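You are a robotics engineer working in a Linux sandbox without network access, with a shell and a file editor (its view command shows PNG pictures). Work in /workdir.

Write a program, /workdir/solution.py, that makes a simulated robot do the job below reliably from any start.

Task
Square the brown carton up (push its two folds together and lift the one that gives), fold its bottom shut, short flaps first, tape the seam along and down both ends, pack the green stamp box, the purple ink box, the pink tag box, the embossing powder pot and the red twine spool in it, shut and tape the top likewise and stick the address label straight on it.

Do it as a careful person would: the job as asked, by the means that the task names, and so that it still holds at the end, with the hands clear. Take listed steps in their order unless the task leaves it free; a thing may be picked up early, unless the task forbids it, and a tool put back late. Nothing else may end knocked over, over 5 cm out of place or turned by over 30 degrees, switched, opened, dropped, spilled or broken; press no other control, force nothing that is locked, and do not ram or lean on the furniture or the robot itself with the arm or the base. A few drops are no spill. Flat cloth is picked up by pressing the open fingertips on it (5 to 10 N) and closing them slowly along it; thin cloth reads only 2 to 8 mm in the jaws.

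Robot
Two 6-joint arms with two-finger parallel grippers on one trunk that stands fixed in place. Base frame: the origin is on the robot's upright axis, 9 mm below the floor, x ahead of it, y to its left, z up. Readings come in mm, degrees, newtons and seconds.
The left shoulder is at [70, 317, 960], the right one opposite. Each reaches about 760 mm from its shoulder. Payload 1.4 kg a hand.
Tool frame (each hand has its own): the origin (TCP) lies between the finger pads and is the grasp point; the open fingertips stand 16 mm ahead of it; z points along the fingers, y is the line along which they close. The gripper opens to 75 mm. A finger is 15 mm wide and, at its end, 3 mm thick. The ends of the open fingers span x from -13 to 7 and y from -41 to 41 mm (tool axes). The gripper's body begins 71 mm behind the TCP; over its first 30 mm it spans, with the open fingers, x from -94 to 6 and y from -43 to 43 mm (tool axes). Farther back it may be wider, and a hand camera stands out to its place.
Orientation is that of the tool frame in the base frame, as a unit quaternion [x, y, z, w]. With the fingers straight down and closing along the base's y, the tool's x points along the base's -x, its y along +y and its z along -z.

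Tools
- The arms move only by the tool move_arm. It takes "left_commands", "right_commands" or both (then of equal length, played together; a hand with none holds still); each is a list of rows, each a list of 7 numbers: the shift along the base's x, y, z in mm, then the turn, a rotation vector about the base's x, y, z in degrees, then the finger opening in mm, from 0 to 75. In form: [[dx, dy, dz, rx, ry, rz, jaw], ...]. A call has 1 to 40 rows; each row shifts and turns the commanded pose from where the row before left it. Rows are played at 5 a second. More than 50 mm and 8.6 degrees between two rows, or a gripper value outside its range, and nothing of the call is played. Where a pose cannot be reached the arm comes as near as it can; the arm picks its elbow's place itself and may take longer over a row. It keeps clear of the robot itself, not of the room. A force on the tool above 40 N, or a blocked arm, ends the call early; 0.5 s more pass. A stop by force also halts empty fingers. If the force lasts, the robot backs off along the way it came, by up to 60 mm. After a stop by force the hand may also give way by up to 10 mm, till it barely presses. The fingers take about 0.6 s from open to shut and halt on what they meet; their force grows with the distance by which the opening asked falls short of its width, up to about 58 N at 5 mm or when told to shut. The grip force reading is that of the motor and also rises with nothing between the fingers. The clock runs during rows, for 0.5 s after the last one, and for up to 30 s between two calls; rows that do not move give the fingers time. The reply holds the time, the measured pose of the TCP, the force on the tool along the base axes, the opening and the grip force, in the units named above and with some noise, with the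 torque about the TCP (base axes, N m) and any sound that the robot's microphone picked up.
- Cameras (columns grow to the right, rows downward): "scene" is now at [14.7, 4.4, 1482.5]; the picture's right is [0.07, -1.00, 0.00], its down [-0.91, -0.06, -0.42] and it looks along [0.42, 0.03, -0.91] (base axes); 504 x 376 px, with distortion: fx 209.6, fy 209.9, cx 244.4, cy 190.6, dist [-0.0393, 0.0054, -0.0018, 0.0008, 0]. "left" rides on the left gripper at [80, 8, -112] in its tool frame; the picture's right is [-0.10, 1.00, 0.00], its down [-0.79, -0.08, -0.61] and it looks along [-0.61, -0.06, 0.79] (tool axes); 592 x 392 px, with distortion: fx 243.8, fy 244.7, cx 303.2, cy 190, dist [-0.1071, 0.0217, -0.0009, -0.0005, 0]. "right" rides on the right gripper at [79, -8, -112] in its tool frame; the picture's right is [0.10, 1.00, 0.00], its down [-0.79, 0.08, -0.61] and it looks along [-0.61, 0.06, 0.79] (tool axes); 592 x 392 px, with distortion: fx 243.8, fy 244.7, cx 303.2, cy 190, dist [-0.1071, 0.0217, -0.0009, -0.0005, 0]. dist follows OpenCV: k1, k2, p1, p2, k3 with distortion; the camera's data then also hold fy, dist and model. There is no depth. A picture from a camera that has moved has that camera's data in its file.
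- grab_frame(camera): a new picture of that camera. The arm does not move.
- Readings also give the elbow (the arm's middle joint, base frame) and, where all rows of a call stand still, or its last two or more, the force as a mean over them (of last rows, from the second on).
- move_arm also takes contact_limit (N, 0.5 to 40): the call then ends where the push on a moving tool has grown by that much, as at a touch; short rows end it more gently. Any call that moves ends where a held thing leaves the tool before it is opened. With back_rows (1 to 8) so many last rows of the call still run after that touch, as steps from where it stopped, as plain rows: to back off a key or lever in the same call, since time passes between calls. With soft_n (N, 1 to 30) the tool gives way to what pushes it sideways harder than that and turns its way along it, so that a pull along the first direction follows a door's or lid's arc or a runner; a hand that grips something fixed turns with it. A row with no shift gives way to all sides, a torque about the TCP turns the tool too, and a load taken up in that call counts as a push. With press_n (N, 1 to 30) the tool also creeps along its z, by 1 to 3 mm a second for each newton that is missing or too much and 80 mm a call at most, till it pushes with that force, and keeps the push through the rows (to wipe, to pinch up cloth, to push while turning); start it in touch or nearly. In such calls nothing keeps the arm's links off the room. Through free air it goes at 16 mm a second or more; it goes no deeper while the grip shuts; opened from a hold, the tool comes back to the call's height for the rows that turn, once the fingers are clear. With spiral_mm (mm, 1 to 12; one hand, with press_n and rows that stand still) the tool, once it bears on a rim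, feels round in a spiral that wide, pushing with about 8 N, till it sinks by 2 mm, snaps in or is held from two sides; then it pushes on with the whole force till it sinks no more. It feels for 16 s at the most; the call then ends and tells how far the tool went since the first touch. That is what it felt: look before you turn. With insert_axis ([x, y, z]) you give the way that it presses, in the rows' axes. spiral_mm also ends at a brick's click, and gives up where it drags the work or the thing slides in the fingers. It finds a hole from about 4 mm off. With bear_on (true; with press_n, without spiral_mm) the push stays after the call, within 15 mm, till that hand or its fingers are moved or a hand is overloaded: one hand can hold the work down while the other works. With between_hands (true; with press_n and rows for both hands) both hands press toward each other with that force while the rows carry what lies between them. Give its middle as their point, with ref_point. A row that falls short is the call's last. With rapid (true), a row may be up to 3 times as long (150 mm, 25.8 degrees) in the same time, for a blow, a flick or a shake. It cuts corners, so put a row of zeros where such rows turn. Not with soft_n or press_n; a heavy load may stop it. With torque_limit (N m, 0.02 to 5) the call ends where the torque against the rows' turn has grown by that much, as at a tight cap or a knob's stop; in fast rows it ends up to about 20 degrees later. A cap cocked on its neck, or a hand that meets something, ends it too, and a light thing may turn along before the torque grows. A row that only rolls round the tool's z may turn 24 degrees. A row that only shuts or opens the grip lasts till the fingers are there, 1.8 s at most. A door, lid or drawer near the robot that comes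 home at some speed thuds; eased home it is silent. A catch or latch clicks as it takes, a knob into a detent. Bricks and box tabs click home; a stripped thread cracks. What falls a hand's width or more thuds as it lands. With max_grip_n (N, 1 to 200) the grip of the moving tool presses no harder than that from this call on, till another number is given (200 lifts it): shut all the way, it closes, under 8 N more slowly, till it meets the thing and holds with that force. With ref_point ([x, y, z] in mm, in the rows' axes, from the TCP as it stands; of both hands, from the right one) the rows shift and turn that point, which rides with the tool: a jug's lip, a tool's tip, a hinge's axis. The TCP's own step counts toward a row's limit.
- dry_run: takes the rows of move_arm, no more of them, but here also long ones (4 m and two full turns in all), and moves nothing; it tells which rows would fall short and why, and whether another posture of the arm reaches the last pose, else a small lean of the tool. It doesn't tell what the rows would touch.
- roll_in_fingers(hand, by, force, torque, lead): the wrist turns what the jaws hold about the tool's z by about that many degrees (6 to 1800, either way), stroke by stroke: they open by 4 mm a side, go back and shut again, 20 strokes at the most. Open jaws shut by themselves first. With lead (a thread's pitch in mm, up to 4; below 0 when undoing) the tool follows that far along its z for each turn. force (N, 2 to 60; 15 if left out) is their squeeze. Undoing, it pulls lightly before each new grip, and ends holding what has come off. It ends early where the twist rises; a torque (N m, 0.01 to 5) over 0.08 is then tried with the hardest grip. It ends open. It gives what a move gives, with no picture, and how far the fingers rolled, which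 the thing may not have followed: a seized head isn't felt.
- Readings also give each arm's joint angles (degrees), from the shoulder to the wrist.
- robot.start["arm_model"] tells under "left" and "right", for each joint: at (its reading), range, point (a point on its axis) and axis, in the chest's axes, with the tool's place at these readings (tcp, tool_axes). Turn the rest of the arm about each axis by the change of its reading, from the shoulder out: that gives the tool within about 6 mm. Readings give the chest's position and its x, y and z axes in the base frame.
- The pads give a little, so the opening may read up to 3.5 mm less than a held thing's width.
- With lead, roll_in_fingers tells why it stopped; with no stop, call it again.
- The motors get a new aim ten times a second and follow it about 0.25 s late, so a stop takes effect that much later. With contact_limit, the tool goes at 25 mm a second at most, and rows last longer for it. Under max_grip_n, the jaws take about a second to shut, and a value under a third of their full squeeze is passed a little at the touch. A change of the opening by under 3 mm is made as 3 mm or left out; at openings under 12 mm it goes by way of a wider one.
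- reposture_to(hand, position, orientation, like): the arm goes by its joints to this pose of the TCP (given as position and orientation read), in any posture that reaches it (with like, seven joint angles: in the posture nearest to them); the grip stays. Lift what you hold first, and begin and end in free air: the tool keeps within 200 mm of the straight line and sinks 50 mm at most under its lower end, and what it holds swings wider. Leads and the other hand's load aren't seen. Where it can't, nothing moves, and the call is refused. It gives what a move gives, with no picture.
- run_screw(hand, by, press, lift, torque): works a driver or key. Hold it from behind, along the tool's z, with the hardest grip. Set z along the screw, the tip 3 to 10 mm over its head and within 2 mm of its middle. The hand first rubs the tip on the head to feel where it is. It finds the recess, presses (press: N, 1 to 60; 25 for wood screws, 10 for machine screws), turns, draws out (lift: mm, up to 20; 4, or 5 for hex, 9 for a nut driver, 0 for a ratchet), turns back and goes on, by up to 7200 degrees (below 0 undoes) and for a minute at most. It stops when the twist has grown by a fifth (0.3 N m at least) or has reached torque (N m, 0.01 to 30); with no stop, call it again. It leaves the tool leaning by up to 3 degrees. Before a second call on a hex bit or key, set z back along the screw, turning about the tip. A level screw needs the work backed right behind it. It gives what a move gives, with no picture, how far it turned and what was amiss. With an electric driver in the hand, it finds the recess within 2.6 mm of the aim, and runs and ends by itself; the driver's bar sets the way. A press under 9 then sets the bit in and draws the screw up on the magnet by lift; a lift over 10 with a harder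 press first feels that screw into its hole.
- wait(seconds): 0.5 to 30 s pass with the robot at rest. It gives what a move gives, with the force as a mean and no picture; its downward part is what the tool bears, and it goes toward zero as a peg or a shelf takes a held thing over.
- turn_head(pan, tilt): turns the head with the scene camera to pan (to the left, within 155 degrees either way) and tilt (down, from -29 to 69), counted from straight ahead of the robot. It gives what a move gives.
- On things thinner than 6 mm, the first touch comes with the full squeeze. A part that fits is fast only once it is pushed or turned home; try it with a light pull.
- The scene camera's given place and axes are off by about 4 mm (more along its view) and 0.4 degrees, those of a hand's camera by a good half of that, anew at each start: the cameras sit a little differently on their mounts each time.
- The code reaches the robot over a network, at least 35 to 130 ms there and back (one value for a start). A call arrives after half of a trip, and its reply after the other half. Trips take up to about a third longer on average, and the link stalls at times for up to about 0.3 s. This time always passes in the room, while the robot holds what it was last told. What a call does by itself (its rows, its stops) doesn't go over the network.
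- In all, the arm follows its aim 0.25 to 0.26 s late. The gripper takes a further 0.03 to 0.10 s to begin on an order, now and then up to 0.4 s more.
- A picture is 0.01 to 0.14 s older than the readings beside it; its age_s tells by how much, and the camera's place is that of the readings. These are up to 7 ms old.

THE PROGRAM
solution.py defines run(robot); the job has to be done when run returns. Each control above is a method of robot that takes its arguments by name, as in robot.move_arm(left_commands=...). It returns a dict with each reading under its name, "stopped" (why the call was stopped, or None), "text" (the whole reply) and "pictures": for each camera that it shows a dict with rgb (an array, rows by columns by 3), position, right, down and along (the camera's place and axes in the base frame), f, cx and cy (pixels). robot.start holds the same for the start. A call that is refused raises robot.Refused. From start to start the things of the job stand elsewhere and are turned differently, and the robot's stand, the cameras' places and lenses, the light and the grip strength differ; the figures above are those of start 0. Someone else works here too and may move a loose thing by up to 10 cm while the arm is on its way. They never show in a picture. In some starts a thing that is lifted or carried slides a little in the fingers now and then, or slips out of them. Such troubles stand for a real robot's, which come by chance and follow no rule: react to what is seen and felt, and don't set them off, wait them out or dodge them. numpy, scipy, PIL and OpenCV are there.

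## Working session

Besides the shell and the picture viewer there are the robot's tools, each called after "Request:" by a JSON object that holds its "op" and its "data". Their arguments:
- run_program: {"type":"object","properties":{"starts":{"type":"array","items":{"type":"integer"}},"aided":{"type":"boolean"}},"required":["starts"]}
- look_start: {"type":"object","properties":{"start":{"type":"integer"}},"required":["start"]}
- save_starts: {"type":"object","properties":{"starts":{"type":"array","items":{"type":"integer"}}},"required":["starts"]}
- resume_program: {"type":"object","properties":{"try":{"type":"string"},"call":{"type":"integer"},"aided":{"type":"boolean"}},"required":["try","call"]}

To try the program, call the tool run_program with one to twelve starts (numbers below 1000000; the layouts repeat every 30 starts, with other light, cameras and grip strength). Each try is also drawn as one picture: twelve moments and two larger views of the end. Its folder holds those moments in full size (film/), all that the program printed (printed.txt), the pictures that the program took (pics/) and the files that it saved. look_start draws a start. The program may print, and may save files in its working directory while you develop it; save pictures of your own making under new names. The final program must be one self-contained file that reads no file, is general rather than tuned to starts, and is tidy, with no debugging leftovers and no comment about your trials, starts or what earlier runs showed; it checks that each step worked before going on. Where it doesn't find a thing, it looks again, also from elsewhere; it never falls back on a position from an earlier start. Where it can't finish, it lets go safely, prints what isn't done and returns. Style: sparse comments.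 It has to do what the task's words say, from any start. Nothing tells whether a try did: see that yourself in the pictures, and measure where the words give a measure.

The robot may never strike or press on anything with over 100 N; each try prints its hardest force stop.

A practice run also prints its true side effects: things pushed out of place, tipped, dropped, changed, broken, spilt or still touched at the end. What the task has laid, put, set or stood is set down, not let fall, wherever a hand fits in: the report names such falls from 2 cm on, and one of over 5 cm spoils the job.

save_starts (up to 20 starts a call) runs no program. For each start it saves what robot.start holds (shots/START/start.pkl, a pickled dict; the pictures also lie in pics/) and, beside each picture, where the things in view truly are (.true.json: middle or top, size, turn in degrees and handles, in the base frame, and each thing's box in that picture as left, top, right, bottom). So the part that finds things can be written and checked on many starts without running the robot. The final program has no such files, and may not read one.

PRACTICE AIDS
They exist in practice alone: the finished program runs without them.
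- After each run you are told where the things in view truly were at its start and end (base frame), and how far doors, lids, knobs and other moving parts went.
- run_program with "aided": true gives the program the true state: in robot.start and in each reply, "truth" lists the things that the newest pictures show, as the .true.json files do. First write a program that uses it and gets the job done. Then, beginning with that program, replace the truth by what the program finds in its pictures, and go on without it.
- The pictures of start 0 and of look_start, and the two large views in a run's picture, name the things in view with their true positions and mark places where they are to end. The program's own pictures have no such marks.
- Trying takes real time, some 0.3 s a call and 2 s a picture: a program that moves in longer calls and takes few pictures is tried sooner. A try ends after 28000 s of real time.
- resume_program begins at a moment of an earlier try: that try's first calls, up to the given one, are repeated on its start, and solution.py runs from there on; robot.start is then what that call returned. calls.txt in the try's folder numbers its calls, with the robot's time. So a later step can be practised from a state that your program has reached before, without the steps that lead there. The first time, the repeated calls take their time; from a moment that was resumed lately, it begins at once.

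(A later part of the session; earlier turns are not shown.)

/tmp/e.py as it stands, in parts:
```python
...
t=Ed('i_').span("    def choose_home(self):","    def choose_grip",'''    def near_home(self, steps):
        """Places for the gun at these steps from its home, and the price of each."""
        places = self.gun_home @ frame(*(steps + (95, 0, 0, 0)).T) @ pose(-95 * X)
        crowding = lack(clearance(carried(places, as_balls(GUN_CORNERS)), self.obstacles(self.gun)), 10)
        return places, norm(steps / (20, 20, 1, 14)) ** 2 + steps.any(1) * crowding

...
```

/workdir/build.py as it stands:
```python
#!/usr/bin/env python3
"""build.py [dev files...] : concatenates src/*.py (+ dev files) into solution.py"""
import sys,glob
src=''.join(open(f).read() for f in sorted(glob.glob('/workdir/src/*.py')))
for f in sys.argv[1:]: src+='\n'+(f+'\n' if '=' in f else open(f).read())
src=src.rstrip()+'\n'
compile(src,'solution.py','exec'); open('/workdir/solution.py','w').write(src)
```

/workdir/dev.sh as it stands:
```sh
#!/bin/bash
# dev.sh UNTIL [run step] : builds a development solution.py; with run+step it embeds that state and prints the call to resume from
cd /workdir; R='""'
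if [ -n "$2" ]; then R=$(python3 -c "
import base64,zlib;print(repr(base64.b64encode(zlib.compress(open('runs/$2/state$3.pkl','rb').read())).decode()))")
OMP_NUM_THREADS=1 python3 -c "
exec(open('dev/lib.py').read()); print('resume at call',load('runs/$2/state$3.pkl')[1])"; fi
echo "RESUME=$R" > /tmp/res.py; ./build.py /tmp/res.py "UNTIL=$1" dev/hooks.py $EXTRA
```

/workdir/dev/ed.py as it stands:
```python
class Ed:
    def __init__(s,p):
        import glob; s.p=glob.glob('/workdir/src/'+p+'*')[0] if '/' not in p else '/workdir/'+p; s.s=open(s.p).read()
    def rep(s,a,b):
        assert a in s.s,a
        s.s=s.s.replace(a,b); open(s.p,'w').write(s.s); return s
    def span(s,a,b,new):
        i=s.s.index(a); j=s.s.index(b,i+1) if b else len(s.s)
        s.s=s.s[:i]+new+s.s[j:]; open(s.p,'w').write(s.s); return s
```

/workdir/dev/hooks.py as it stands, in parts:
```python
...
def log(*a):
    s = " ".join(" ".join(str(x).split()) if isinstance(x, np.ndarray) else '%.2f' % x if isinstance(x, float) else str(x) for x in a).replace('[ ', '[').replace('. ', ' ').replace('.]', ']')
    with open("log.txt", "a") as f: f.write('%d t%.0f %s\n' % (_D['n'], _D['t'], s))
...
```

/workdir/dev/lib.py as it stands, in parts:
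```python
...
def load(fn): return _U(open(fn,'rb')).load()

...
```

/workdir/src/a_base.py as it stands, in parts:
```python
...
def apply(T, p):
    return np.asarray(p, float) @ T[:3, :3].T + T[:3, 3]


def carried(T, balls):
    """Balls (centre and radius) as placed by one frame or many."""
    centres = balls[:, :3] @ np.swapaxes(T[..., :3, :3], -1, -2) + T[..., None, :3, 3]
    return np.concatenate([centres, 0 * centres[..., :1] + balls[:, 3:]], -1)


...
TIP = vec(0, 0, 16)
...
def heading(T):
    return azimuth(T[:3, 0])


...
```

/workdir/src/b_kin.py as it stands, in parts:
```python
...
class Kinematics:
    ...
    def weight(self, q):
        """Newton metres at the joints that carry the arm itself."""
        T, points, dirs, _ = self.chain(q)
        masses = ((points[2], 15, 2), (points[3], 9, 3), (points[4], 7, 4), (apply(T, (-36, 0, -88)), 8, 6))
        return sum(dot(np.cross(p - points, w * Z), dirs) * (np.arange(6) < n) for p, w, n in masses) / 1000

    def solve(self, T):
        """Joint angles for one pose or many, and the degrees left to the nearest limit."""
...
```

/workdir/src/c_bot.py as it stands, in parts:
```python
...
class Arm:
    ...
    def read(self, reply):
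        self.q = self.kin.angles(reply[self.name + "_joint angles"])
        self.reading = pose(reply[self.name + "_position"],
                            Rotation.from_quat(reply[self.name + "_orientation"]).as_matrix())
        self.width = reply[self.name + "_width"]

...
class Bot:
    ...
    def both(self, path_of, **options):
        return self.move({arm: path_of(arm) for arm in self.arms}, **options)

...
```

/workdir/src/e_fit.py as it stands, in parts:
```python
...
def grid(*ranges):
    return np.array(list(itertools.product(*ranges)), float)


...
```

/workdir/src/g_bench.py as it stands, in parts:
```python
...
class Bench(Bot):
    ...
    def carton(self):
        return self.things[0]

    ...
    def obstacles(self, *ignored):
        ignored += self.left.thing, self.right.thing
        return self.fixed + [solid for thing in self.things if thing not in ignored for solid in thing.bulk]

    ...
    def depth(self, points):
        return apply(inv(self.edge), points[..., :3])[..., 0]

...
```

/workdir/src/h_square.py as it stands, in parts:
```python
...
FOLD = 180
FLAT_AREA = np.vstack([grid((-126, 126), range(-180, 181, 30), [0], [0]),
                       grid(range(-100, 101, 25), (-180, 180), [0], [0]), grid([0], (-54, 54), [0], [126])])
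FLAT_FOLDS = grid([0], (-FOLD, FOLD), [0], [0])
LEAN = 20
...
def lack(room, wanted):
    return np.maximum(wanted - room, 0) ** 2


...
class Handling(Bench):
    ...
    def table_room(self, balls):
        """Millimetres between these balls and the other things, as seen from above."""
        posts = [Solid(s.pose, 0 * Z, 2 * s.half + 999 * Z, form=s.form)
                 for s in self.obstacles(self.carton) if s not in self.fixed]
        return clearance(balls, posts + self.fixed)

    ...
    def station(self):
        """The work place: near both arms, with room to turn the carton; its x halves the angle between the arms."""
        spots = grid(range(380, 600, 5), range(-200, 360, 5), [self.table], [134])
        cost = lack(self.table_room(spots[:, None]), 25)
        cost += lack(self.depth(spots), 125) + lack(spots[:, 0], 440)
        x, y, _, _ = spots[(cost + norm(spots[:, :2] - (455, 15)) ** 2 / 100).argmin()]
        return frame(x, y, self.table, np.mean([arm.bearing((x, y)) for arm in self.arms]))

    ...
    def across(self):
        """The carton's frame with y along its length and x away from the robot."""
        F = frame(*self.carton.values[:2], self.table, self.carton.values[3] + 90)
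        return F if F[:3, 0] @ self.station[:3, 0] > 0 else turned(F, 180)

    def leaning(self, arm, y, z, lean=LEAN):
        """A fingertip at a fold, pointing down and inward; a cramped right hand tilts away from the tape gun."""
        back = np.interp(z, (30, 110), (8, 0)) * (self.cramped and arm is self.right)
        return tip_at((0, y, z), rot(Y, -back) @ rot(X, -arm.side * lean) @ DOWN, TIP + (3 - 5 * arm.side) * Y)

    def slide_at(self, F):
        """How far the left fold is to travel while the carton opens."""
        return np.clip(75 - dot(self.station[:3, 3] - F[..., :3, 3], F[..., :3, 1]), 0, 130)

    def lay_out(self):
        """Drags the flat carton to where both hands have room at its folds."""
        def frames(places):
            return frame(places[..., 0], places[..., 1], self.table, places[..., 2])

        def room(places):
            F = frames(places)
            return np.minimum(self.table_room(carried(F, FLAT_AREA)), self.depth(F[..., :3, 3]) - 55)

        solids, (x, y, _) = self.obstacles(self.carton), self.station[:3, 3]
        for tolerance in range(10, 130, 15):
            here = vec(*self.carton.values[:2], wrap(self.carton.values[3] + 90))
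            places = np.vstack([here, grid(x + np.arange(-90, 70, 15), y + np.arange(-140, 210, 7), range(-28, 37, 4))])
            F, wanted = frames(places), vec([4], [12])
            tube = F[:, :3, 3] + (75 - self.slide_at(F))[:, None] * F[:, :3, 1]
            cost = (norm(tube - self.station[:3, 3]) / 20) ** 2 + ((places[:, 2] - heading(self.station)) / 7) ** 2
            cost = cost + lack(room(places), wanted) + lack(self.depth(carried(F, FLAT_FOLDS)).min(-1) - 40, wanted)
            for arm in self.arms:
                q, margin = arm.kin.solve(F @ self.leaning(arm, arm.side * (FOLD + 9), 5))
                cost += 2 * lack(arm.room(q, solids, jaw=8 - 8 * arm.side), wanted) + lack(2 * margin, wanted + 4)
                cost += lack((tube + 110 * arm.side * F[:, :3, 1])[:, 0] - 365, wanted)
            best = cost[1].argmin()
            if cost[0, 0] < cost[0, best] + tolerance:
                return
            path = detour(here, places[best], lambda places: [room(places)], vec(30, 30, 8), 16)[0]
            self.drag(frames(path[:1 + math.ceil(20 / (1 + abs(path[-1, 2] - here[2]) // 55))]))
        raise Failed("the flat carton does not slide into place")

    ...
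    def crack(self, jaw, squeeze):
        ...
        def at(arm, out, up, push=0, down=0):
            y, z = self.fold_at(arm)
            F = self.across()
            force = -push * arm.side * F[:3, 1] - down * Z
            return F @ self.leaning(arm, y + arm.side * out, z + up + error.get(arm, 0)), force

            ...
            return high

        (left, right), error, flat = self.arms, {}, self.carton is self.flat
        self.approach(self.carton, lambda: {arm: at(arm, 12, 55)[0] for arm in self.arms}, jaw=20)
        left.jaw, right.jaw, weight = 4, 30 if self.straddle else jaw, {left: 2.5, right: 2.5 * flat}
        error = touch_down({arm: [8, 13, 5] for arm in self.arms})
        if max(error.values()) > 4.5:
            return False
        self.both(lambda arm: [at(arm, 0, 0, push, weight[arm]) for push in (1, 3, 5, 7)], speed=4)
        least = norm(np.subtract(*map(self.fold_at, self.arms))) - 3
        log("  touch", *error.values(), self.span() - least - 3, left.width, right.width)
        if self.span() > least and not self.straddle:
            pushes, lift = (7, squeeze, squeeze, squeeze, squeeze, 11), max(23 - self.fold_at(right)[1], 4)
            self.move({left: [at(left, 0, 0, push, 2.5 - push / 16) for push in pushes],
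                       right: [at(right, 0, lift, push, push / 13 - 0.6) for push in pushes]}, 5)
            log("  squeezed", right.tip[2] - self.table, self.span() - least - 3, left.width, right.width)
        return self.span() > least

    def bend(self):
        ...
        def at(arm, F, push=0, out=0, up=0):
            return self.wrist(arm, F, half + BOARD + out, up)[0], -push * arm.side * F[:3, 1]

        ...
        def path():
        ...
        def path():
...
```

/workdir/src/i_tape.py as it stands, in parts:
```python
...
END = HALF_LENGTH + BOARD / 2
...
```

```bash
cd /workdir && for s in 169 165 144 174 175 163; do echo "== $s"; grep -v miss runs/097_start$s/log.txt | sed -n '/STEP 1/,$p' | grep -v " NO " | awk '/fit carton/{l=$0;next}{if(l)print l; l=""; print}' | sed 's/ d \[[^]]*\]//; s/ t[0-9]* */ /' | cut -c1-140 | grep -v '^ ' | head -70; done
```

```text
== 169
59 STEP 1 square the carton up
83 fit carton ok 0.72 [378.8 109.4 738.9 -94.6] [338.0, 188.0, 818.0] -94 LW=2
86 down -1.54 6.31
89 down -1.12 -0.50
90 touch -1.12 -0.50 9.56 3.50 15.40
91 squeezed 20.14 10.27 3.10 15.00
91 CUT at 72
92 bend 36 [0.8 184.8 0.3] [-1 -150.7 95 ] 25.63
103 fit carton ok 0.71 [378.3 38 738.9 -89.1 53.9 0.6 -1 1.9 1.6] [329.0, 99.0, 818.0] -89 LW=35
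106 down -0.82
107 touch -0.82 4.70 3.50 30.10
107 CUT at 112
108 bend 90 [-0.7 135.2 1.4] [-2.1 -53.6 146.7] 93.72
110 bend 103 [2.2 264.9 218.6] [-1.5 -27.8 140.5] 28.95
120 fit carton ok 0.74 [372.1 113.7 740 -89.2 26.3 -0.4 -0 0.9 1.3] [324.0, 146.0, 818.0] -89 LW=63
123 down -1.19
124 touch -1.19 -28.78 3.80 30.40
133 fit carton ok 0.71 [373.5 86 739.8 -88.4 26.2 0.7 0.9 2.4 1.4] [324.0, 118.0, 818.0] -88 LW=63
136 down -0.95
137 touch -0.95 -27.01 3.80 30.40
146 fit carton ok 0.68 [373.3 60 739.6 -88.6 26.2 0.8 1 2 1.2] [325.0, 92.0, 818.0] -88 LW=63
149 down -1.06
150 touch -1.06 -25.33 3.80 30.40
159 fit carton ok 0.66 [374.6 37.2 739.5 -88.6 26.1 0.5 0.9 2.4 1.1] [326.0, 69.0, 818.0] -88 LW=63
162 down -0.91
163 touch -0.91 -24.12 3.80 30.40
172 fit carton ok 0.65 [377.7 17.9 739.7 -88.7 22.7 0.2 0.5 2.5 1.3] LW=67
175 down -0.84
176 touch -0.84 -27.64 3.80 30.40
181 fit carton ok 0.69 [375.5 12 739.9 -87.2 18.4 0.8 0.4 1.3 -0.3] LW=71
181 FAILED Traceback (most recent call last):
<run_path>.Failed: he carton does not open

== 165
59 STEP 1 square the carton up
73 fit carton ok 0.61 [406.7 6 736.6 -97.7] [382.0, 83.0, 816.0] -98 LW=2
76 down 0.14 -0.36
77 touch 0.14 -0.36 9.49 3.50 15.50
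78 squeezed 19.51 10.02 3.10 15.00
78 CUT at 90
79 bend 36 [-0.3 180.6 1.4] [1.3 -157.6 91.6] 23.97
90 fit carton ok 0.70 [401.8 -48.7 736.8 -97.2 50 1.4 0.2 2.4 1.7] [370.0, 12.0, 816.0] -97 LW=39
93 down 0.15
94 touch 0.15 2.80 3.40 30.20
94 CUT at 103
95 bend 90 [-1.1 167.1 2.8] [0.8 -26 148 ] 84.46
106 fit carton ok 0.69 [408.8 37.7 736.5 -98.1 38 -0.3 -0.1 0.4 0.7] [378.0, 87.0, 816.0] -98 LW=51
109 down 0.15
110 touch 0.15 -8.43 4.10 29.80
119 fit carton ok 0.70 [410.2 37.4 736.8 -97.8 37.7 -0.2 0.4 0.5 1.7] [379.0, 86.0, 816.0] -97 LW=51
122 down 0.24
123 touch 0.24 -10.04 3.80 30.00
132 fit carton ok 0.72 [410.8 33.1 736.9 -97.3 37.9 0.2 -0.1 0.6 1.2] [379.0, 82.0, 816.0] -97 LW=51
135 down 0.14
136 touch 0.14 -10.21 3.60 29.80
145 fit carton ok 0.77 [412.4 28.7 737.2 -96.7 38 0.6 0.7 1 1.4] [380.0, 77.0, 816.0] -97 LW=51
148 down 0.07
149 touch 0.07 -7.49 3.60 29.70
158 fit carton ok 0.73 [414.1 30.4 737.4 -96 37.9 1.5 0.6 1.4 1.6] [381.0, 78.0, 816.0] -96 LW=51
161 down 0.27
162 touch 0.27 -4.91 4.20 29.70
167 fit carton ok 0.71 [413.4 34 736.9 -95.5 38.1 -0 0.2 0.5 0.5] [383.0, 81.0, 816.0] -96 LW=51
167 FAILED Traceback (most recent call last):
<run_path>.Failed: he carton does not open

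== 144
59 STEP 1 square the carton up
83 fit carton ok 0.54 [416.8 73.5 744.1 -70.9] [360.0, 129.0, 820.0] -71 LW=2
86 down 2.54 1.52
87 touch 2.54 1.52 6.55 3.40 15.60
88 squeezed 20.69 6.10 3.30 15.10
88 CUT at 82
89 bend 36 [1 180 6.2] [1 -175.7 81.3] 6.53
90 bend 2 [2.1 178.9 6.8] [-2.1 -188.7 6.5] 2.37
106 fit carton ok 0.54 [416 71.6 744.4 -71.4] [360.0, 127.0, 820.0] -71 LW=2
109 down 2.11 0.63
110 touch 2.11 0.63 5.78 3.40 12.40
111 squeezed 18.80 6.03 3.10 12.20
111 CUT at 130
112 bend 36 [-0.1 182.1 3.3] [-0.4 -174.5 78.8] 5.38
113 bend 2 [0.4 182.1 3.8] [-2.9 -186.9 5 ] 0.98
129 fit carton ok 0.55 [416.5 72.2 744.3 -71.7] [360.0, 128.0, 820.0] -72 LW=2
132 down 3.98 1.31
135 down 5.38 1.57
138 down 4.56 1.89
154 fit carton ok 0.56 [416.4 71.8 744.3 -71.8] [360.0, 128.0, 820.0] -72 LW=2
157 down 2.72 1.64
160 down 5.94 2.17
163 down 5.63 1.98
179 fit carton ok 0.55 [415.7 71.7 744.4 -71.8] [360.0, 128.0, 820.0] -72 LW=2
182 down 2.88 1.16
185 down 3.99 1.16
188 down 3.52 1.46
189 touch 3.52 1.46 5.75 3.40 15.40
190 squeezed 43.62 -99.07 4.00 16.10
216 fit carton ok 0.59 [414 78 743.5 -72 ] [357.0, 134.0, 820.0] -72 LW=2
219 down 1.26 0.53
220 touch 1.26 0.53 5.92 3.40 12.40
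221 squeezed 23.70 5.09 3.10 12.20
222 bend 36 [2 179.1 3 ] [0.1 -160.7 86.3] 19.20
223 !! {'stopped': 'stopped in row 8 (left hand): the force on the tool passed its limit at 40 N (the readings are from after the stop); the
223 bend 90 [9.1 157.2 3.8] [-1.9 -167.1 112 ] 26.92
224 bend 90 [0.4 43.7 4.1] [-1.4 -142.8 149.9] 132.25
226 bend 103 [-2.1 168.5 219.3] [-0.9 -126.4 144.7] 64.81
227 bend 118 [-2.2 168.5 219.3] [-4.4 -92 119.9] 90.13
228 bend 149 [-2.2 168.5 219.3] [1.9 -55.6 108.1] 118.84
240 fit carton ok 0.56 [420.9 62.6 742.1 -74.6 2.3 5.1 0.2 1.3 3 ] 
240 STEP 2 stand it bottom up
242 fit carton ok 0.57 [421 62.6 741.1 -74.4 2.8 5.4 0.2 0.6 2.1] LW=87
246 clamp [3.7 110.2 8.8] [4.4 -109.8 4.1]
== 174
59 STEP 1 square the carton up
83 fit carton ok 0.51 [417.7 75.5 744.8 -70 ] [357.0, 129.0, 819.0] -70 LW=2
86 down 0.21 1.18
87 touch 0.21 1.18 4.55 3.60 15.60
88 squeezed 21.15 4.17 3.20 15.20
88 CUT at 82
89 bend 36 [-1.4 179.7 2.1] [1.1 -155.6 90.3] 21.44
107 fit carton ok 0.64 [439.5 -37.4 741.2 -75.1 50.5 -0.3 1 2.2 2.2] [386.0, 8.0, 819.0] -75 LW=36
110 down -0.07
111 touch -0.07 3.49 3.60 30.40
111 CUT at 130
112 bend 90 [0.4 168.5 2.5] [0.2 -20.5 149.1] 88.09
114 bend 103 [0.4 299.1 220.4] [0.6 7.2 142.4] 25.24
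115 bend 118 [0.4 299.1 220.4] [1.1 43.6 123.6] 54.15
132 fit carton ok 0.46 [416.8 40.3 744.2 -75.1 8.9 0.5 -0.2 2.1 2.3] LW=80
135 down -0.11
136 touch -0.11 -25.42 4.00 29.60
145 fit carton ok 0.53 [428 -5.3 743.4 -78.1 8.6 5.1 2.1 3.3 1.7] LW=80
148 down -0.12
149 touch -0.12 -22.03 4.00 29.60
158 fit carton ok 0.63 [433.2 -55.7 744 -82.3 8.6 -2.2 1.2 1.6 0.5] LW=80
161 down 0.11
162 touch 0.11 -16.84 4.00 30.00
167 fit carton ok 0.60 [434.9 -79.3 742.7 -83.4 2.5 2.3 0.3 1.3 -0.7] LW=87
167 STEP 2 stand it bottom up
169 fit carton ok 0.64 [436.7 -78.9 740.6 -83 3 3.2 0.3 2.2 -0.2] LW=87
173 clamp [-1.8 111.1 1.4] [2.7 -109.6 -0.7]
== 175
59 STEP 1 square the carton up
83 fit carton ok 0.73 [430.6 181.9 738.6 -86.5] [390.0, 252.0, 819.0] -87 LW=2
86 down -0.12 -0.29
87 touch -0.12 -0.29 8.19 3.40 15.50
88 squeezed 23.31 8.31 3.10 15.10
88 CUT at 82
89 bend 36 [0.5 181.7 1.7] [3.3 -153.9 93.5] 24.32
100 fit carton ok 0.73 [429 88.2 738.9 -83.1 47.4 1.3 0.8 0.8 0.3] [384.0, 136.0, 819.0] -83 LW=41 RT=2
103 down 0.46
104 touch 0.46 -1.01 3.80 30.20
104 CUT at 130
105 bend 90 [-0.7 164.7 2.5] [0 -25.8 148.1] 79.67
107 bend 103 [0.9 294.3 217.8] [0.2 4.9 140.8] 19.92
108 bend 118 [0.9 294.3 217.8] [-2.9 32 108.6] 35.25
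117 fit carton ok 0.67 [410.6 146.5 739.3 -84 8.6 0.3 -0.8 1.6 1.9] LW=81
120 down 0.25
121 touch 0.25 -22.05 4.00 30.20
130 fit carton ok 0.63 [411.7 93.5 738.8 -86.4 8.8 0 0.7 2.7 1.1] LW=80
133 down 0.54
134 touch 0.54 -15.44 4.00 30.40
143 fit carton ok 0.58 [410.5 51.3 739.2 -89 8.7 1.5 0.7 2.4 1.6] LW=80
146 down 0.88
147 touch 0.88 -18.45 4.00 30.40
156 fit carton ok 0.60 [407.2 4.2 740.1 -92.1 8.8 2.2 1.4 0.9 -0.9] LW=80
159 down 0.59
160 touch 0.59 -17.45 4.00 30.40
165 fit carton ok 0.63 [406.9 -23.4 739.9 -94.2 2.4 -0.1 0.5 1.8 -0.4] LW=87
165 STEP 2 stand it bottom up
167 fit carton ok 0.50 [407.6 -22.3 738.1 -93.7 3.1 0.9 0.5 1.2 0 ] LW=87
171 clamp [0.3 107.3 1.4] [0.5 -111.6 -0.1]
== 163
59 STEP 1 square the carton up
83 fit carton ok 0.68 [469.1 98.8 739.2 -90.6] [424.0, 180.0, 819.0] -90 LW=2
86 down -0.99 -0.75
87 touch -0.99 -0.75 8.62 3.40 15.50
88 squeezed 21.96 8.60 3.10 15.10
88 CUT at 62
89 bend 36 [0.4 184.9 0.7] [0.1 -149.2 93.3] 25.79
107 fit carton ok 0.68 [462.6 22 740.1 -89.5 58.3 1 2.6 -0.3 -0.4] [418.0, 91.0, 819.0] -89 LW=30
110 down -0.86
111 touch -0.86 5.53 3.60 30.40
111 CUT at 90
122 fit carton ok 0.68 [450.4 -21.9 739.2 -96.5 49.7 2.1 0.6 -0 1.5] [412.0, 47.0, 819.0] -96 LW=38
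125 down 0.26
126 touch 0.26 0.92 3.40 30.10
127 bend 90 [0.3 161.1 3.2] [0.2 -23.7 147.5] 89.42
129 bend 103 [4.5 289.8 217.5] [0.5 -0.9 142.4] 23.61
130 bend 118 [4.5 289.8 217.5] [1.4 34.3 123.9] 51.74
131 bend 149 [4.5 289.8 217.5] [6.1 84.4 103.9] 89.23
136 fit carton ok 0.67 [465.8 93.1 741.9 -97.5 2.2 2.8 -0 2 0.5] [423.0, 108.0, 819.0] -98 LW=86
136 STEP 2 stand it bottom up
138 fit carton ok 0.75 [467.5 93.8 738.4 -97.7 2.6 3.5 -0 1.3 1.1] LW=86
142 clamp [-0.3 110.1 -1.8] [1.3 -111.7 0 ]
```

```bash
cd /workdir && ls runs/097_start144 | head -50 | tr '\n' ' '; ls runs/097_start144/film; grep -v miss runs/097_start144/log.txt | sed -n 1,22p | cut -c1-170; cat dev/sc.py; ls runs/097_start144/pics | sed -n 36,80p | tr '\n' ' '
```

```text
calls.txt f059_carton.jpg f059_carton.pkl f059_embossing.jpg f059_embossing.pkl f059_green.jpg f059_green.pkl f059_label.jpg f059_label.pkl f059_pink.jpg f059_pink.pkl f059_purple.jpg f059_purple.pkl f059_red.jpg f059_red.pkl f059_tape.jpg f059_tape.pkl f059_tray.jpg f059_tray.pkl f063_carton.jpg f063_carton.pkl f069_carton.jpg f069_carton.pkl f073_carton.jpg f073_carton.pkl f079_carton.jpg f079_carton.pkl f083_carton.jpg f083_carton.pkl f095_carton.jpg f095_carton.pkl f102_carton.jpg f102_carton.pkl f106_carton.jpg f106_carton.pkl f118_carton.jpg f118_carton.pkl f125_carton.jpg f125_carton.pkl f129_carton.jpg f129_carton.pkl f143_carton.jpg f143_carton.pkl f150_carton.jpg f150_carton.pkl f154_carton.jpg f154_carton.pkl f168_carton.jpg f168_carton.pkl f175_carton.jpg 00_0s.png
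01_31s.png
02_86s.png
03_112s.png
04_147s.png
05_193s.png
06_240s.png
07_299s.png
08_374s.png
09_390s.png
10_443s.png
11_481s.png
0 t0 STEP 0 look at the bench
59 t52   sightings 3401 4276
59 t52   cal [-0.2 -0 -0.1 1.8 0.7 3.1] [0.3 0.8 -0.4 5.2 -2.8 -2.2]
59 t52   fit carton ok 0.69 [535.9 85.1 739.7 -81.7] d [75.9 5.1 -0.3 8.3] [487.0, 153.0, 820.0] -82 
59 t52   fit tape gun ok 0.76 [510.6 -173.4 767.6 4 ] d [55.9 41.9 -1.2 4 ] 
59 t52   fit label feeder ok 0.67 [659.3 -333.4 816.6 7.6] d [84.5 41.8 0.8 7.6] 
59 t52   fit tray ok 0.78 [442.6 407.9 738.6 -54.3] d [-92.2 -26.9 -1.3 -54.3] 
59 t52   fit purple ink box ok 0.50 [460.4 376.2 746.2 -54.7] d [17.9 -31.6 1.7 -0.4] [([467.0, 375.0, 761.0], 126.0)]
59 t52   fit pink tag box ok 0.75 [533.9 428.5 745.6 -54.6] d [91.3 20.6 1.1 -0.2] [([540.0, 428.0, 759.0], 126.0)]
59 t52   fit embossing powder pot ok 0.77 [375.5 416.4 745.2 -54.3] d [-67.1 8.5 0.7 0 ] [([382.0, 416.0, 767.0], 126.0)]
59 t52   fit red twine spool ok 0.43 [454 472.2 747.1 -54.3] d [11.4 64.3 2.6 0 ] [([459.0, 471.0, 768.0], 126.0)]
59 t52   fit green stamp box ok 0.61 [388.8 324.7 747.1 -54.6] d [-53.8 -83.1 2.5 -0.3] [([395.0, 324.0, 763.0], 126.0)]
59 t52 STEP 1 square the carton up
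63 t86   fit carton ok 0.43 [535.5 86.4 740.4 -81.7] d [0.8 1.7 0.6 0.4] [487.0, 153.0, 820.0] -82 LW=2
69 t96   fit carton ok 0.48 [425.2 81.6 741.6 -69.7] d [10.2 9.6 1.7 0.3] [364.0, 137.0, 820.0] -70 LW=2
73 t102   fit carton ok 0.49 [424.3 81.3 741 -69.9] d [-0.9 -0.3 -0.6 -0.2] [364.0, 137.0, 820.0] -70 LW=2
79 t112   fit carton ok 0.49 [419.3 71.9 741.6 -70.8] d [4.3 -0.1 1.8 -0.8] [360.0, 129.0, 820.0] -71 LW=2
83 t118   fit carton ok 0.54 [416.8 73.5 744.1 -70.9] d [-2.5 1.6 2.5 -0.1] [360.0, 129.0, 820.0] -71 LW=2
86 t122   down 2.54 1.52
87 t124   touch 2.54 1.52 6.55 3.40 15.60
88 t128   squeezed 20.69 6.10 3.30 15.10
88 t128   CUT at 82
#!/usr/bin/env python3
"""sc.py RUNDIR FIRST [COUNT] : montage of the scene pictures from that number on"""
import sys,glob,cv2,numpy as np
d,first=sys.argv[1],int(sys.argv[2]); n=int(sys.argv[3]) if len(sys.argv)>3 else 12
fs=[f for f in sorted(glob.glob(f'/workdir/runs/{d}/pics/*_scene.png')) if int(f.split('/')[-1].split('_')[0])>=first][:n]
ims=[]
for f in fs:
    im=cv2.resize(cv2.imread(f)[60:320,90:420],None,fx=1.1,fy=1.1,interpolation=cv2.INTER_CUBIC); cv2.putText(im,f.split('/')[-1][:3],(4,16),0,.55,(0,255,255),2); ims.append(im)
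ims+=[0*ims[0]]*(-len(ims)%4)
cv2.imwrite(sys.argv[4] if len(sys.argv)>4 else '/workdir/v/m.png',np.vstack([np.hstack(ims[i:i+4]) for i in range(0,len(ims),4)]))
028_left.png 029_right.json 029_right.png 032_left.json 032_left.png 033_right.json 033_right.png 035_left.json 035_left.png 036_right.json 036_right.png 038_left.json 038_left.png 039_right.json 039_right.png 042_left.json 042_left.png 043_right.json 043_right.png 046_left.json 046_left.png 047_right.json 047_right.png 049_left.json 049_left.png 050_right.json 050_right.png 053_left.json 053_left.png 054_right.json 054_right.png 056_left.json 056_left.png 057_right.json 057_right.png 059_left.json 059_left.png 060_right.json 060_right.png 063_left.json 063_left.png 064_right.json 064_right.png 066_scene.json 066_scene.png 
```

View /workdir/runs/097_start144/f083_carton.jpg

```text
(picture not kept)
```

```bash
cd /workdir && grep -h "passed its limit" runs/0[89]*_start*/log.txt | cut -c1-420 | head -12; grep -l "passed its limit" runs/0[6789]*_start*/log.txt | tr '\n' ' '; sed -n '/^def tray_shape/,/^def /p' src/f_things.py; sed -n '/^LINK\|^HAND\|^BALLS\|^FINGER/,/^class/p' src/b_kin.py | head -40; grep -n "def balls" -A22 src/b_kin.py
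```

```text
579 t1077   !! {'stopped': 'stopped in row 2 (right hand): the force on the tool passed its limit at 60 N (the readings are from after the stop); the commanded pose is now the measured one', 'stopped in row 2 (right hand)': 'the force on the tool passed its limit at 60 N (the readings are from after the stop); the commanded pose is now the measured one'}
90 t133   !! {'stopped': 'stopped in row 15 (left hand): the force on the tool passed its limit at 40 N (the readings are from after the stop); the commanded pose is now the measured one', 'stopped in row 15 (left hand)': 'the force on the tool passed its limit at 40 N (the readings are from after the stop); the commanded pose is now the measured one'}
595 t1089   !! {'stopped': 'stopped in row 2 (right hand): the force on the tool passed its limit at 50 N (the readings are from after the stop); the commanded pose is now the measured one', 'stopped in row 2 (right hand)': 'the force on the tool passed its limit at 50 N (the readings are from after the stop); the commanded pose is now the measured one'}
567 t1067   !! {'stopped': 'stopped in row 2 (right hand): the force on the tool passed its limit at 40 N (the readings are from after the stop); the commanded pose is now the measured one', 'stopped in row 2 (right hand)': 'the force on the tool passed its limit at 40 N (the readings are from after the stop); the commanded pose is now the measured one'}
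148 t277   !! {'stopped': 'stopped in row 6 (right hand): the force on the tool passed its limit at 40 N (the readings are from after the stop); the commanded pose is now the measured one', 'stopped in row 6 (right hand)': 'the force on the tool passed its limit at 40 N (the readings are from after the stop); the commanded pose is now the measured one'}
110 t175   !! {'stopped': 'stopped in row 18 (left hand): the force on the tool passed its limit at 40 N (the readings are from after the stop); the commanded pose is now the measured one', 'stopped in row 18 (left hand)': 'the force on the tool passed its limit at 40 N (the readings are from after the stop); the commanded pose is now the measured one'}
90 t129   !! {'stopped': 'stopped in row 8 (left hand): the force on the tool passed its limit at 40 N (the readings are from after the stop); the commanded pose is now the measured one', 'stopped in row 8 (left hand)': 'the force on the tool passed its limit at 40 N (the readings are from after the stop); the commanded pose is now the measured one'}
223 t407   !! {'stopped': 'stopped in row 8 (left hand): the force on the tool passed its limit at 40 N (the readings are from after the stop); the commanded pose is now the measured one', 'stopped in row 8 (left hand)': 'the force on the tool passed its limit at 40 N (the readings are from after the stop); the commanded pose is now the measured one'}
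runs/060_start49/log.txt runs/063_start29/log.txt runs/068_start42/log.txt runs/070_start43/log.txt runs/073_start54/log.txt runs/075_start54/log.txt runs/075_start84/log.txt runs/085_start139/log.txt runs/085_start144/log.txt runs/086_start139/log.txt runs/094_start164/log.txt runs/094_start168/log.txt runs/095_start174/log.txt runs/096_start174/log.txt runs/097_start144/log.txt def tray_shape(T):
    return [Solid(T, (0, 0, 5), (170, 280, 10))]


def box_shape(size, colour, T):
HAND_BALLS = np.array([[-44, 0, -166, 33], [-44, 0, -128, 33], [10, 4, -122, 9], [32, 6, -122, 9], [54, 8, -122, 9],
                       [84, 0, -120, 22]] + [[x, y, -86, 25] for x in (-12, -42, -72) for y in (-20, 20)], float)
FINGER_BALLS = np.array([[0, -1, 11, 5], [-4, -3, -2, 10], [-2, 0, -24, 13], [-24, 0, -26, 13],
                         [-6, 11, -55, 18], [-38, 11, -55, 18], [-72, 11, -62, 18]], float)
ARM_RADII = np.array([36] * 5 + [44, 44] + [30] * 6 + [38, 32, 32], float)


class Kinematics:
113:    def balls(self, q, jaw, held=None):
114-        """Balls (centre and radius) that cover the arm, the hand and what it holds."""
115-        T, p, dirs, root = self.chain(q)
116-        arm = [p[..., 1, :] + s * (p[..., 2, :] - p[..., 1, :]) for s in np.linspace(0, 1, 6)]
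117-        arm += [root + s * (p[..., 3, :] - root) for s in np.linspace(0, 1, 8)]
118-        arm += [p[..., 4, :] + d * dirs[..., 4, :] for d in (45, 74)]
119-        finger = FINGER_BALLS + (0, jaw / 2, 0, 0)
120-        hand = np.vstack([HAND_BALLS, finger, finger * (1, -1, 1, 1)] + ([] if held is None else [held]))
121-        arm = np.stack(arm, -2)
122-        return np.concatenate([np.concatenate([arm, 0 * arm[..., :1] + ARM_RADII[:, None]], -1), carried(T, hand)], -2)
123-
124-
```

View /workdir/runs/097_start144/film/09_390s.png

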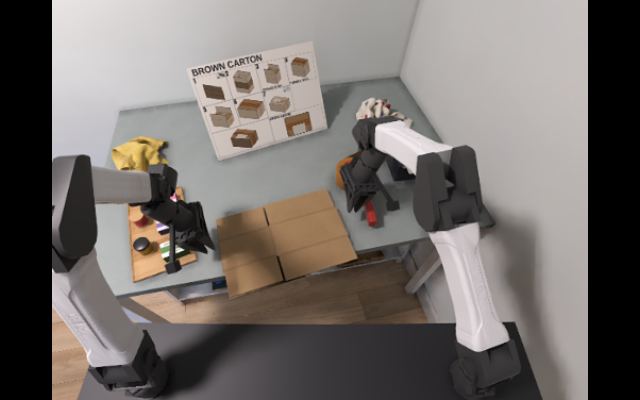

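```bash
cd /workdir && cat dev/lib.py | head -40; cat > /tmp/t.py <<'E'
exec(open('dev/lib.py').read())
job=load('runs/097_start144/state1.pkl')[0]
print(job.station[:3,3],heading(job.station))
job.carton.values[:]=416.8,73.5,740,-70.9
F=job.across(); L=job.left
print(L.kin.low,L.kin.high, job.slide_at(F))
for ang in (2,36,45,55,65,75,90):
    y=180-job.slide_at(F)*np.clip((ang-36)/54,0,1)
    T=F@job.leaning(L,y,2,np.interp(ang,(25,88),(20,33)))
    q,m=L.kin.solve(T); print(ang,q,m,L.room(q,jaw=4), L.room(q,job.obstacles(job.carton),jaw=4), job.depth(apply(T,TIP)))
E
OMP_NUM_THREADS=1 python3 /tmp/t.py
```

```text
import glob,pickle,json,sys,os,time
for _f in sorted(glob.glob('/workdir/src/*.py')): exec(compile(open(_f).read(),_f,'exec'))
np.set_printoptions(precision=1,suppress=True,linewidth=220)
def start_of(n): return pickle.load(open(f'/workdir/shots/{n%30}/start.pkl','rb'))
def truth_of(n): return {t['name']:t for c in ('scene','left','right') for t in json.load(open(f'/workdir/shots/{n%30}/pics/000_{c}.true.json'))['things']}
class _R: pass
def load047(n,sel=None):
    start,data=pickle.load(open(f'/workdir/runs/047_start{n}/cal.pkl','rb'))
    r=_R(); r.start=dict(start,pictures=start_of(n)['pictures']); bot=Bot(r); views=[]; truth={}
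    for i,d in enumerate(data):
        k=(i-3)//2
        for t in d['truth']: truth[t['name']]=t
        if sel is not None and 0<=k<20 and k not in sel: continue
        for a in bot.arms: a.__dict__.update(d['arms'][a.name])
        v=View(bot,d['cam'],d['pic']); v.k=k; v.truth={t['name']:t for t in d['truth']}; views.append(v)
    return bot,views,truth
S047=[1,3,7,8,12,16,22,25]
def cal047(n):
    bot,views,truth=load047(n); fn=f'/workdir/dev/cache/e{n}.pkl'
    if not os.path.exists(fn):
        global sightings
        _s=sightings; sightings=lambda v: pickle.load(open(f'/workdir/dev/cache/s{n}.pkl','rb'))
        pickle.dump(calibrate(bot,views),open(fn,'wb')); sightings=_s
    r=pickle.load(open(fn,'rb')); apply_errors(bot,views,r[0]); bot.marks=r[3]
    return bot,views,truth
def crop(v,p,r,size=300,im=None):
    c=v.project(vec(*p)); h=r*v.K[0,0]/norm(vec(*p)-v.eye)*1.15; s=size/2/h
    M=np.array([[s,0,size/2-s*c[0]],[0,s,size/2-s*c[1]]])
    return cv2.warpAffine(np.ascontiguousarray(v.rgb[...,::-1]) if im is None else im,M,(size,size),flags=cv2.INTER_CUBIC),M
def mont(ims,cols,fn='/workdir/v/m.png'):
    ims=list(ims)+[0*ims[0]]*(-len(ims)%cols)
    cv2.imwrite(fn,np.vstack([np.hstack(ims[i:i+cols]) for i in range(0,len(ims),cols)]))
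def overlay(v,solids,p,r,size=450):
    im,M=crop(v,p,r,size); o=Outline(v,solids,4)
    if len(o.points):
      for u,i,s in zip(v.project(o.points)@M[:,:2].T+M[:,2],o.inner,o.support()):
        cv2.circle(im,tuple((u*16).astype(int)),16,(255,255,0) if i else (0,255,0) if s>.3 else (0,0,255),-1,cv2.LINE_AA,4)
    return im
def oldview(f,bot=[]):
    if not bot: r=_R(); r.start=start_of(9); bot.append(Bot(r))
[475.   30.  739.8] 3.111523296874921
[-173.  -88.    2.  -88.  -88. -118.] [148. 118. 169.  88.  88. 118.] 130.0
2 [  3.9  31.1 125.2  18.4 -19.2 -16.1] 43.84470390824899 81.95114687662158 8.365095818900457 52.13810367561729
36 [  5.1  31.4 125.7  17.3 -21.5 -15.1] 43.25760230420036 80.2317479933136 6.75786300829866 52.14188179010756
45 [  2.3  32.1 125.2  15.3 -23.  -18.3] 43.76530014464025 85.95187600697903 7.001167626263975 55.010814094158945
55 [ -0.8  33.2 124.5  12.9 -24.5 -21.9] 44.519789219582805 92.31260150290291 18.91171352211368 58.19881392666326
65 [ -3.7  34.4 123.5  10.4 -25.8 -25.5] 45.48138657487988 98.68171054718266 28.709885980144264 61.38712159069058
75 [ -6.6  35.7 122.3   7.8 -27.  -29.1] 46.65841709601031 105.06264264499754 41.510568467095325 64.57573143487286
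90 [-10.8  38.  119.9   4.2 -28.1 -34.5] 49.06672094537723 114.95303987737651 66.99435116640052 69.3581560331333
```

```bash
cd /workdir && python3 - <<'E'
exec(open('/workdir/dev/ed.py').read())
e=Ed('h_')
e.rep('''        self.both(lambda arm: [at(arm, 0, 0, push, weight[arm]) for push in (1, 3, 5, 7)], speed=4)
''','''        pushes = (1, 3) if self.straddle else (1, 3, 5, 7)
        self.both(lambda arm: [at(arm, 0, 0, push, weight[arm]) for push in pushes], speed=4)
''')
e.rep("        return self.span() > least\n","        return self.straddle or self.span() > least\n")
e.rep("FLAT_FOLDS = grid([0], (-FOLD, FOLD), [0], [0])","AT_FOLDS = grid([12], (-FOLD - 12, FOLD + 12), [0], [12])")
e.rep('''            cost = cost + lack(room(places), wanted) + lack(self.depth(carried(F, FLAT_FOLDS)).min(-1) - 40, wanted)
''','''            fingers = carried(F, AT_FOLDS)
            for gap in room(places), self.table_room(fingers), self.depth(fingers).min(-1) - 52:
                cost = cost + lack(gap, wanted)
''')
E
cat > /tmp/t.py <<'E'
exec(open('dev/lib.py').read())
import sys
for d in sys.argv[1:]:
  for new in 0,1:
    job=load(f'runs/{d}/state1.pkl')[0]
    AT_FOLDS = grid([12], (-FOLD - 12, FOLD + 12), [0], [12 if new else -50])
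    def drag(path):
        job.carton.values[:4]=*path[-1][:3,3],heading(path[-1])-90
    job.drag=drag
    job.lay_out(); F=job.across()
    r=[]
    for arm in job.arms:
        q,m=arm.kin.solve(F@job.leaning(arm,arm.side*189,5)); r+=[arm.room(q,job.obstacles(job.carton),jaw=8-8*arm.side),m]
    AT_FOLDS[:,3]=12
    print(d,new,job.carton.values,'station',job.station[:2,3],'arm room,margin',np.array(r),'fingers R,L',np.array([job.table_room(carried(F,AT_FOLDS[i:i+1])) for i in (0,1)]),'area %.1f depth %.0f'%(job.table_room(carried(F,FLAT_AREA)),job.depth(F[:3,3])))
E
nproc; for d in 097_start144 097_start169 097_start165 097_start175 095_start173 094_start164; do OMP_NUM_THREADS=1 python3 /tmp/t.py $d & done; wait
```

```text
2
097_start175 0 [425.  185.  736.9 -86. ] station [455. 115.] arm room,margin [52.3 41.1 11.9 48.8] fingers R,L [56.7 81.6] area 12.3 depth 115
097_start175 1 [425.  185.  736.9 -86. ] station [455. 115.] arm room,margin [52.3 41.1 11.9 48.8] fingers R,L [56.7 81.6] area 12.3 depth 115
097_start144 0 [415.   72.  739.8 -70. ] station [475.  30.] arm room,margin [12.2 41.8  4.6 27.9] fingers R,L [47.1  2.8] area 7.6 depth 74
097_start144 1 [460.   86.  739.8 -86. ] station [475.  30.] arm room,margin [11.9 45.6  4.5 44.3] fingers R,L [47.1 17.5] area 2.8 depth 121
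095_start173 0 [ 395.   155.   738.5 -102. ] station [440. 120.] arm room,margin [ 4.2 33.6  7.2 60. ] fingers R,L [60.1  7.7] area -5.1 depth 158
095_start173 1 [ 410.   155.   738.5 -106. ] station [440. 120.] arm room,margin [ 9.9 26.1  7.1 58.9] fingers R,L [62.4 15.3] area -10.2 depth 173
097_start169 0 [380.  108.  738.7 -94. ] station [455.  80.] arm room,margin [ 9.3 47.9 -0.7 61.5] fingers R,L [15.1 13.1] area 0.2 depth 173
097_start169 1 [380.  108.  738.7 -94. ] station [455.  80.] arm room,margin [ 9.3 47.9 -0.7 61.5] fingers R,L [15.1 13.1] area 0.2 depth 173
097_start165 0 [395.    8.  735.1 -98. ] station [455.  15.] arm room,margin [12.8 46.5  3.9 50.9] fingers R,L [47.4  2.7] area 3.5 depth 92
097_start165 1 [395.    1.  735.1 -94. ] station [455.  15.] arm room,margin [21.4 51.4  1.2 56.5] fingers R,L [42.1 15.9] area 6.5 depth 93
094_start164 0 [515.   74.  736.5 -86. ] station [455.  25.] arm room,margin [ 9.4 36.1  4.4  2.9] fingers R,L [36.1 13.8] area 8.6 depth 297
094_start164 1 [515.   74.  736.5 -86. ] station [455.  25.] arm room,margin [ 9.4 36.1  4.4  2.9] fingers R,L [36.1 13.8] area 8.6 depth 297
```

```bash
cd /workdir; python3 dev/wrap.py; EXTRA=dev/x_slip.py ./dev.sh 1
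cat > dev/sq.sh <<'E'
#!/bin/bash
# sq.sh RUN starts... : short squaring logs
r=$1; shift
for s in "$@"; do echo "== $s"; grep -v miss /workdir/runs/${r}_start$s/log.txt | sed -n '/STEP 1/,/STEP 2/p' | grep -v " NO " | awk '/fit carton/{l=$0;next}{if(l)print l; l=""; print}END{if(l)print l}' | sed 's/ d \[[^]]*\]//; s/^[0-9]* t[0-9]* *//; s/\[[0-9.-]*, [^]]*\] *-*[0-9]*//; s/fit carton ok/FIT/' | cut -c1-70 | grep -v '^ \|STEP\|bend 103\|bend 118' | tr '\n' '|'; echo; done
E
chmod +x dev/sq.sh
```

```text
(no output)
```

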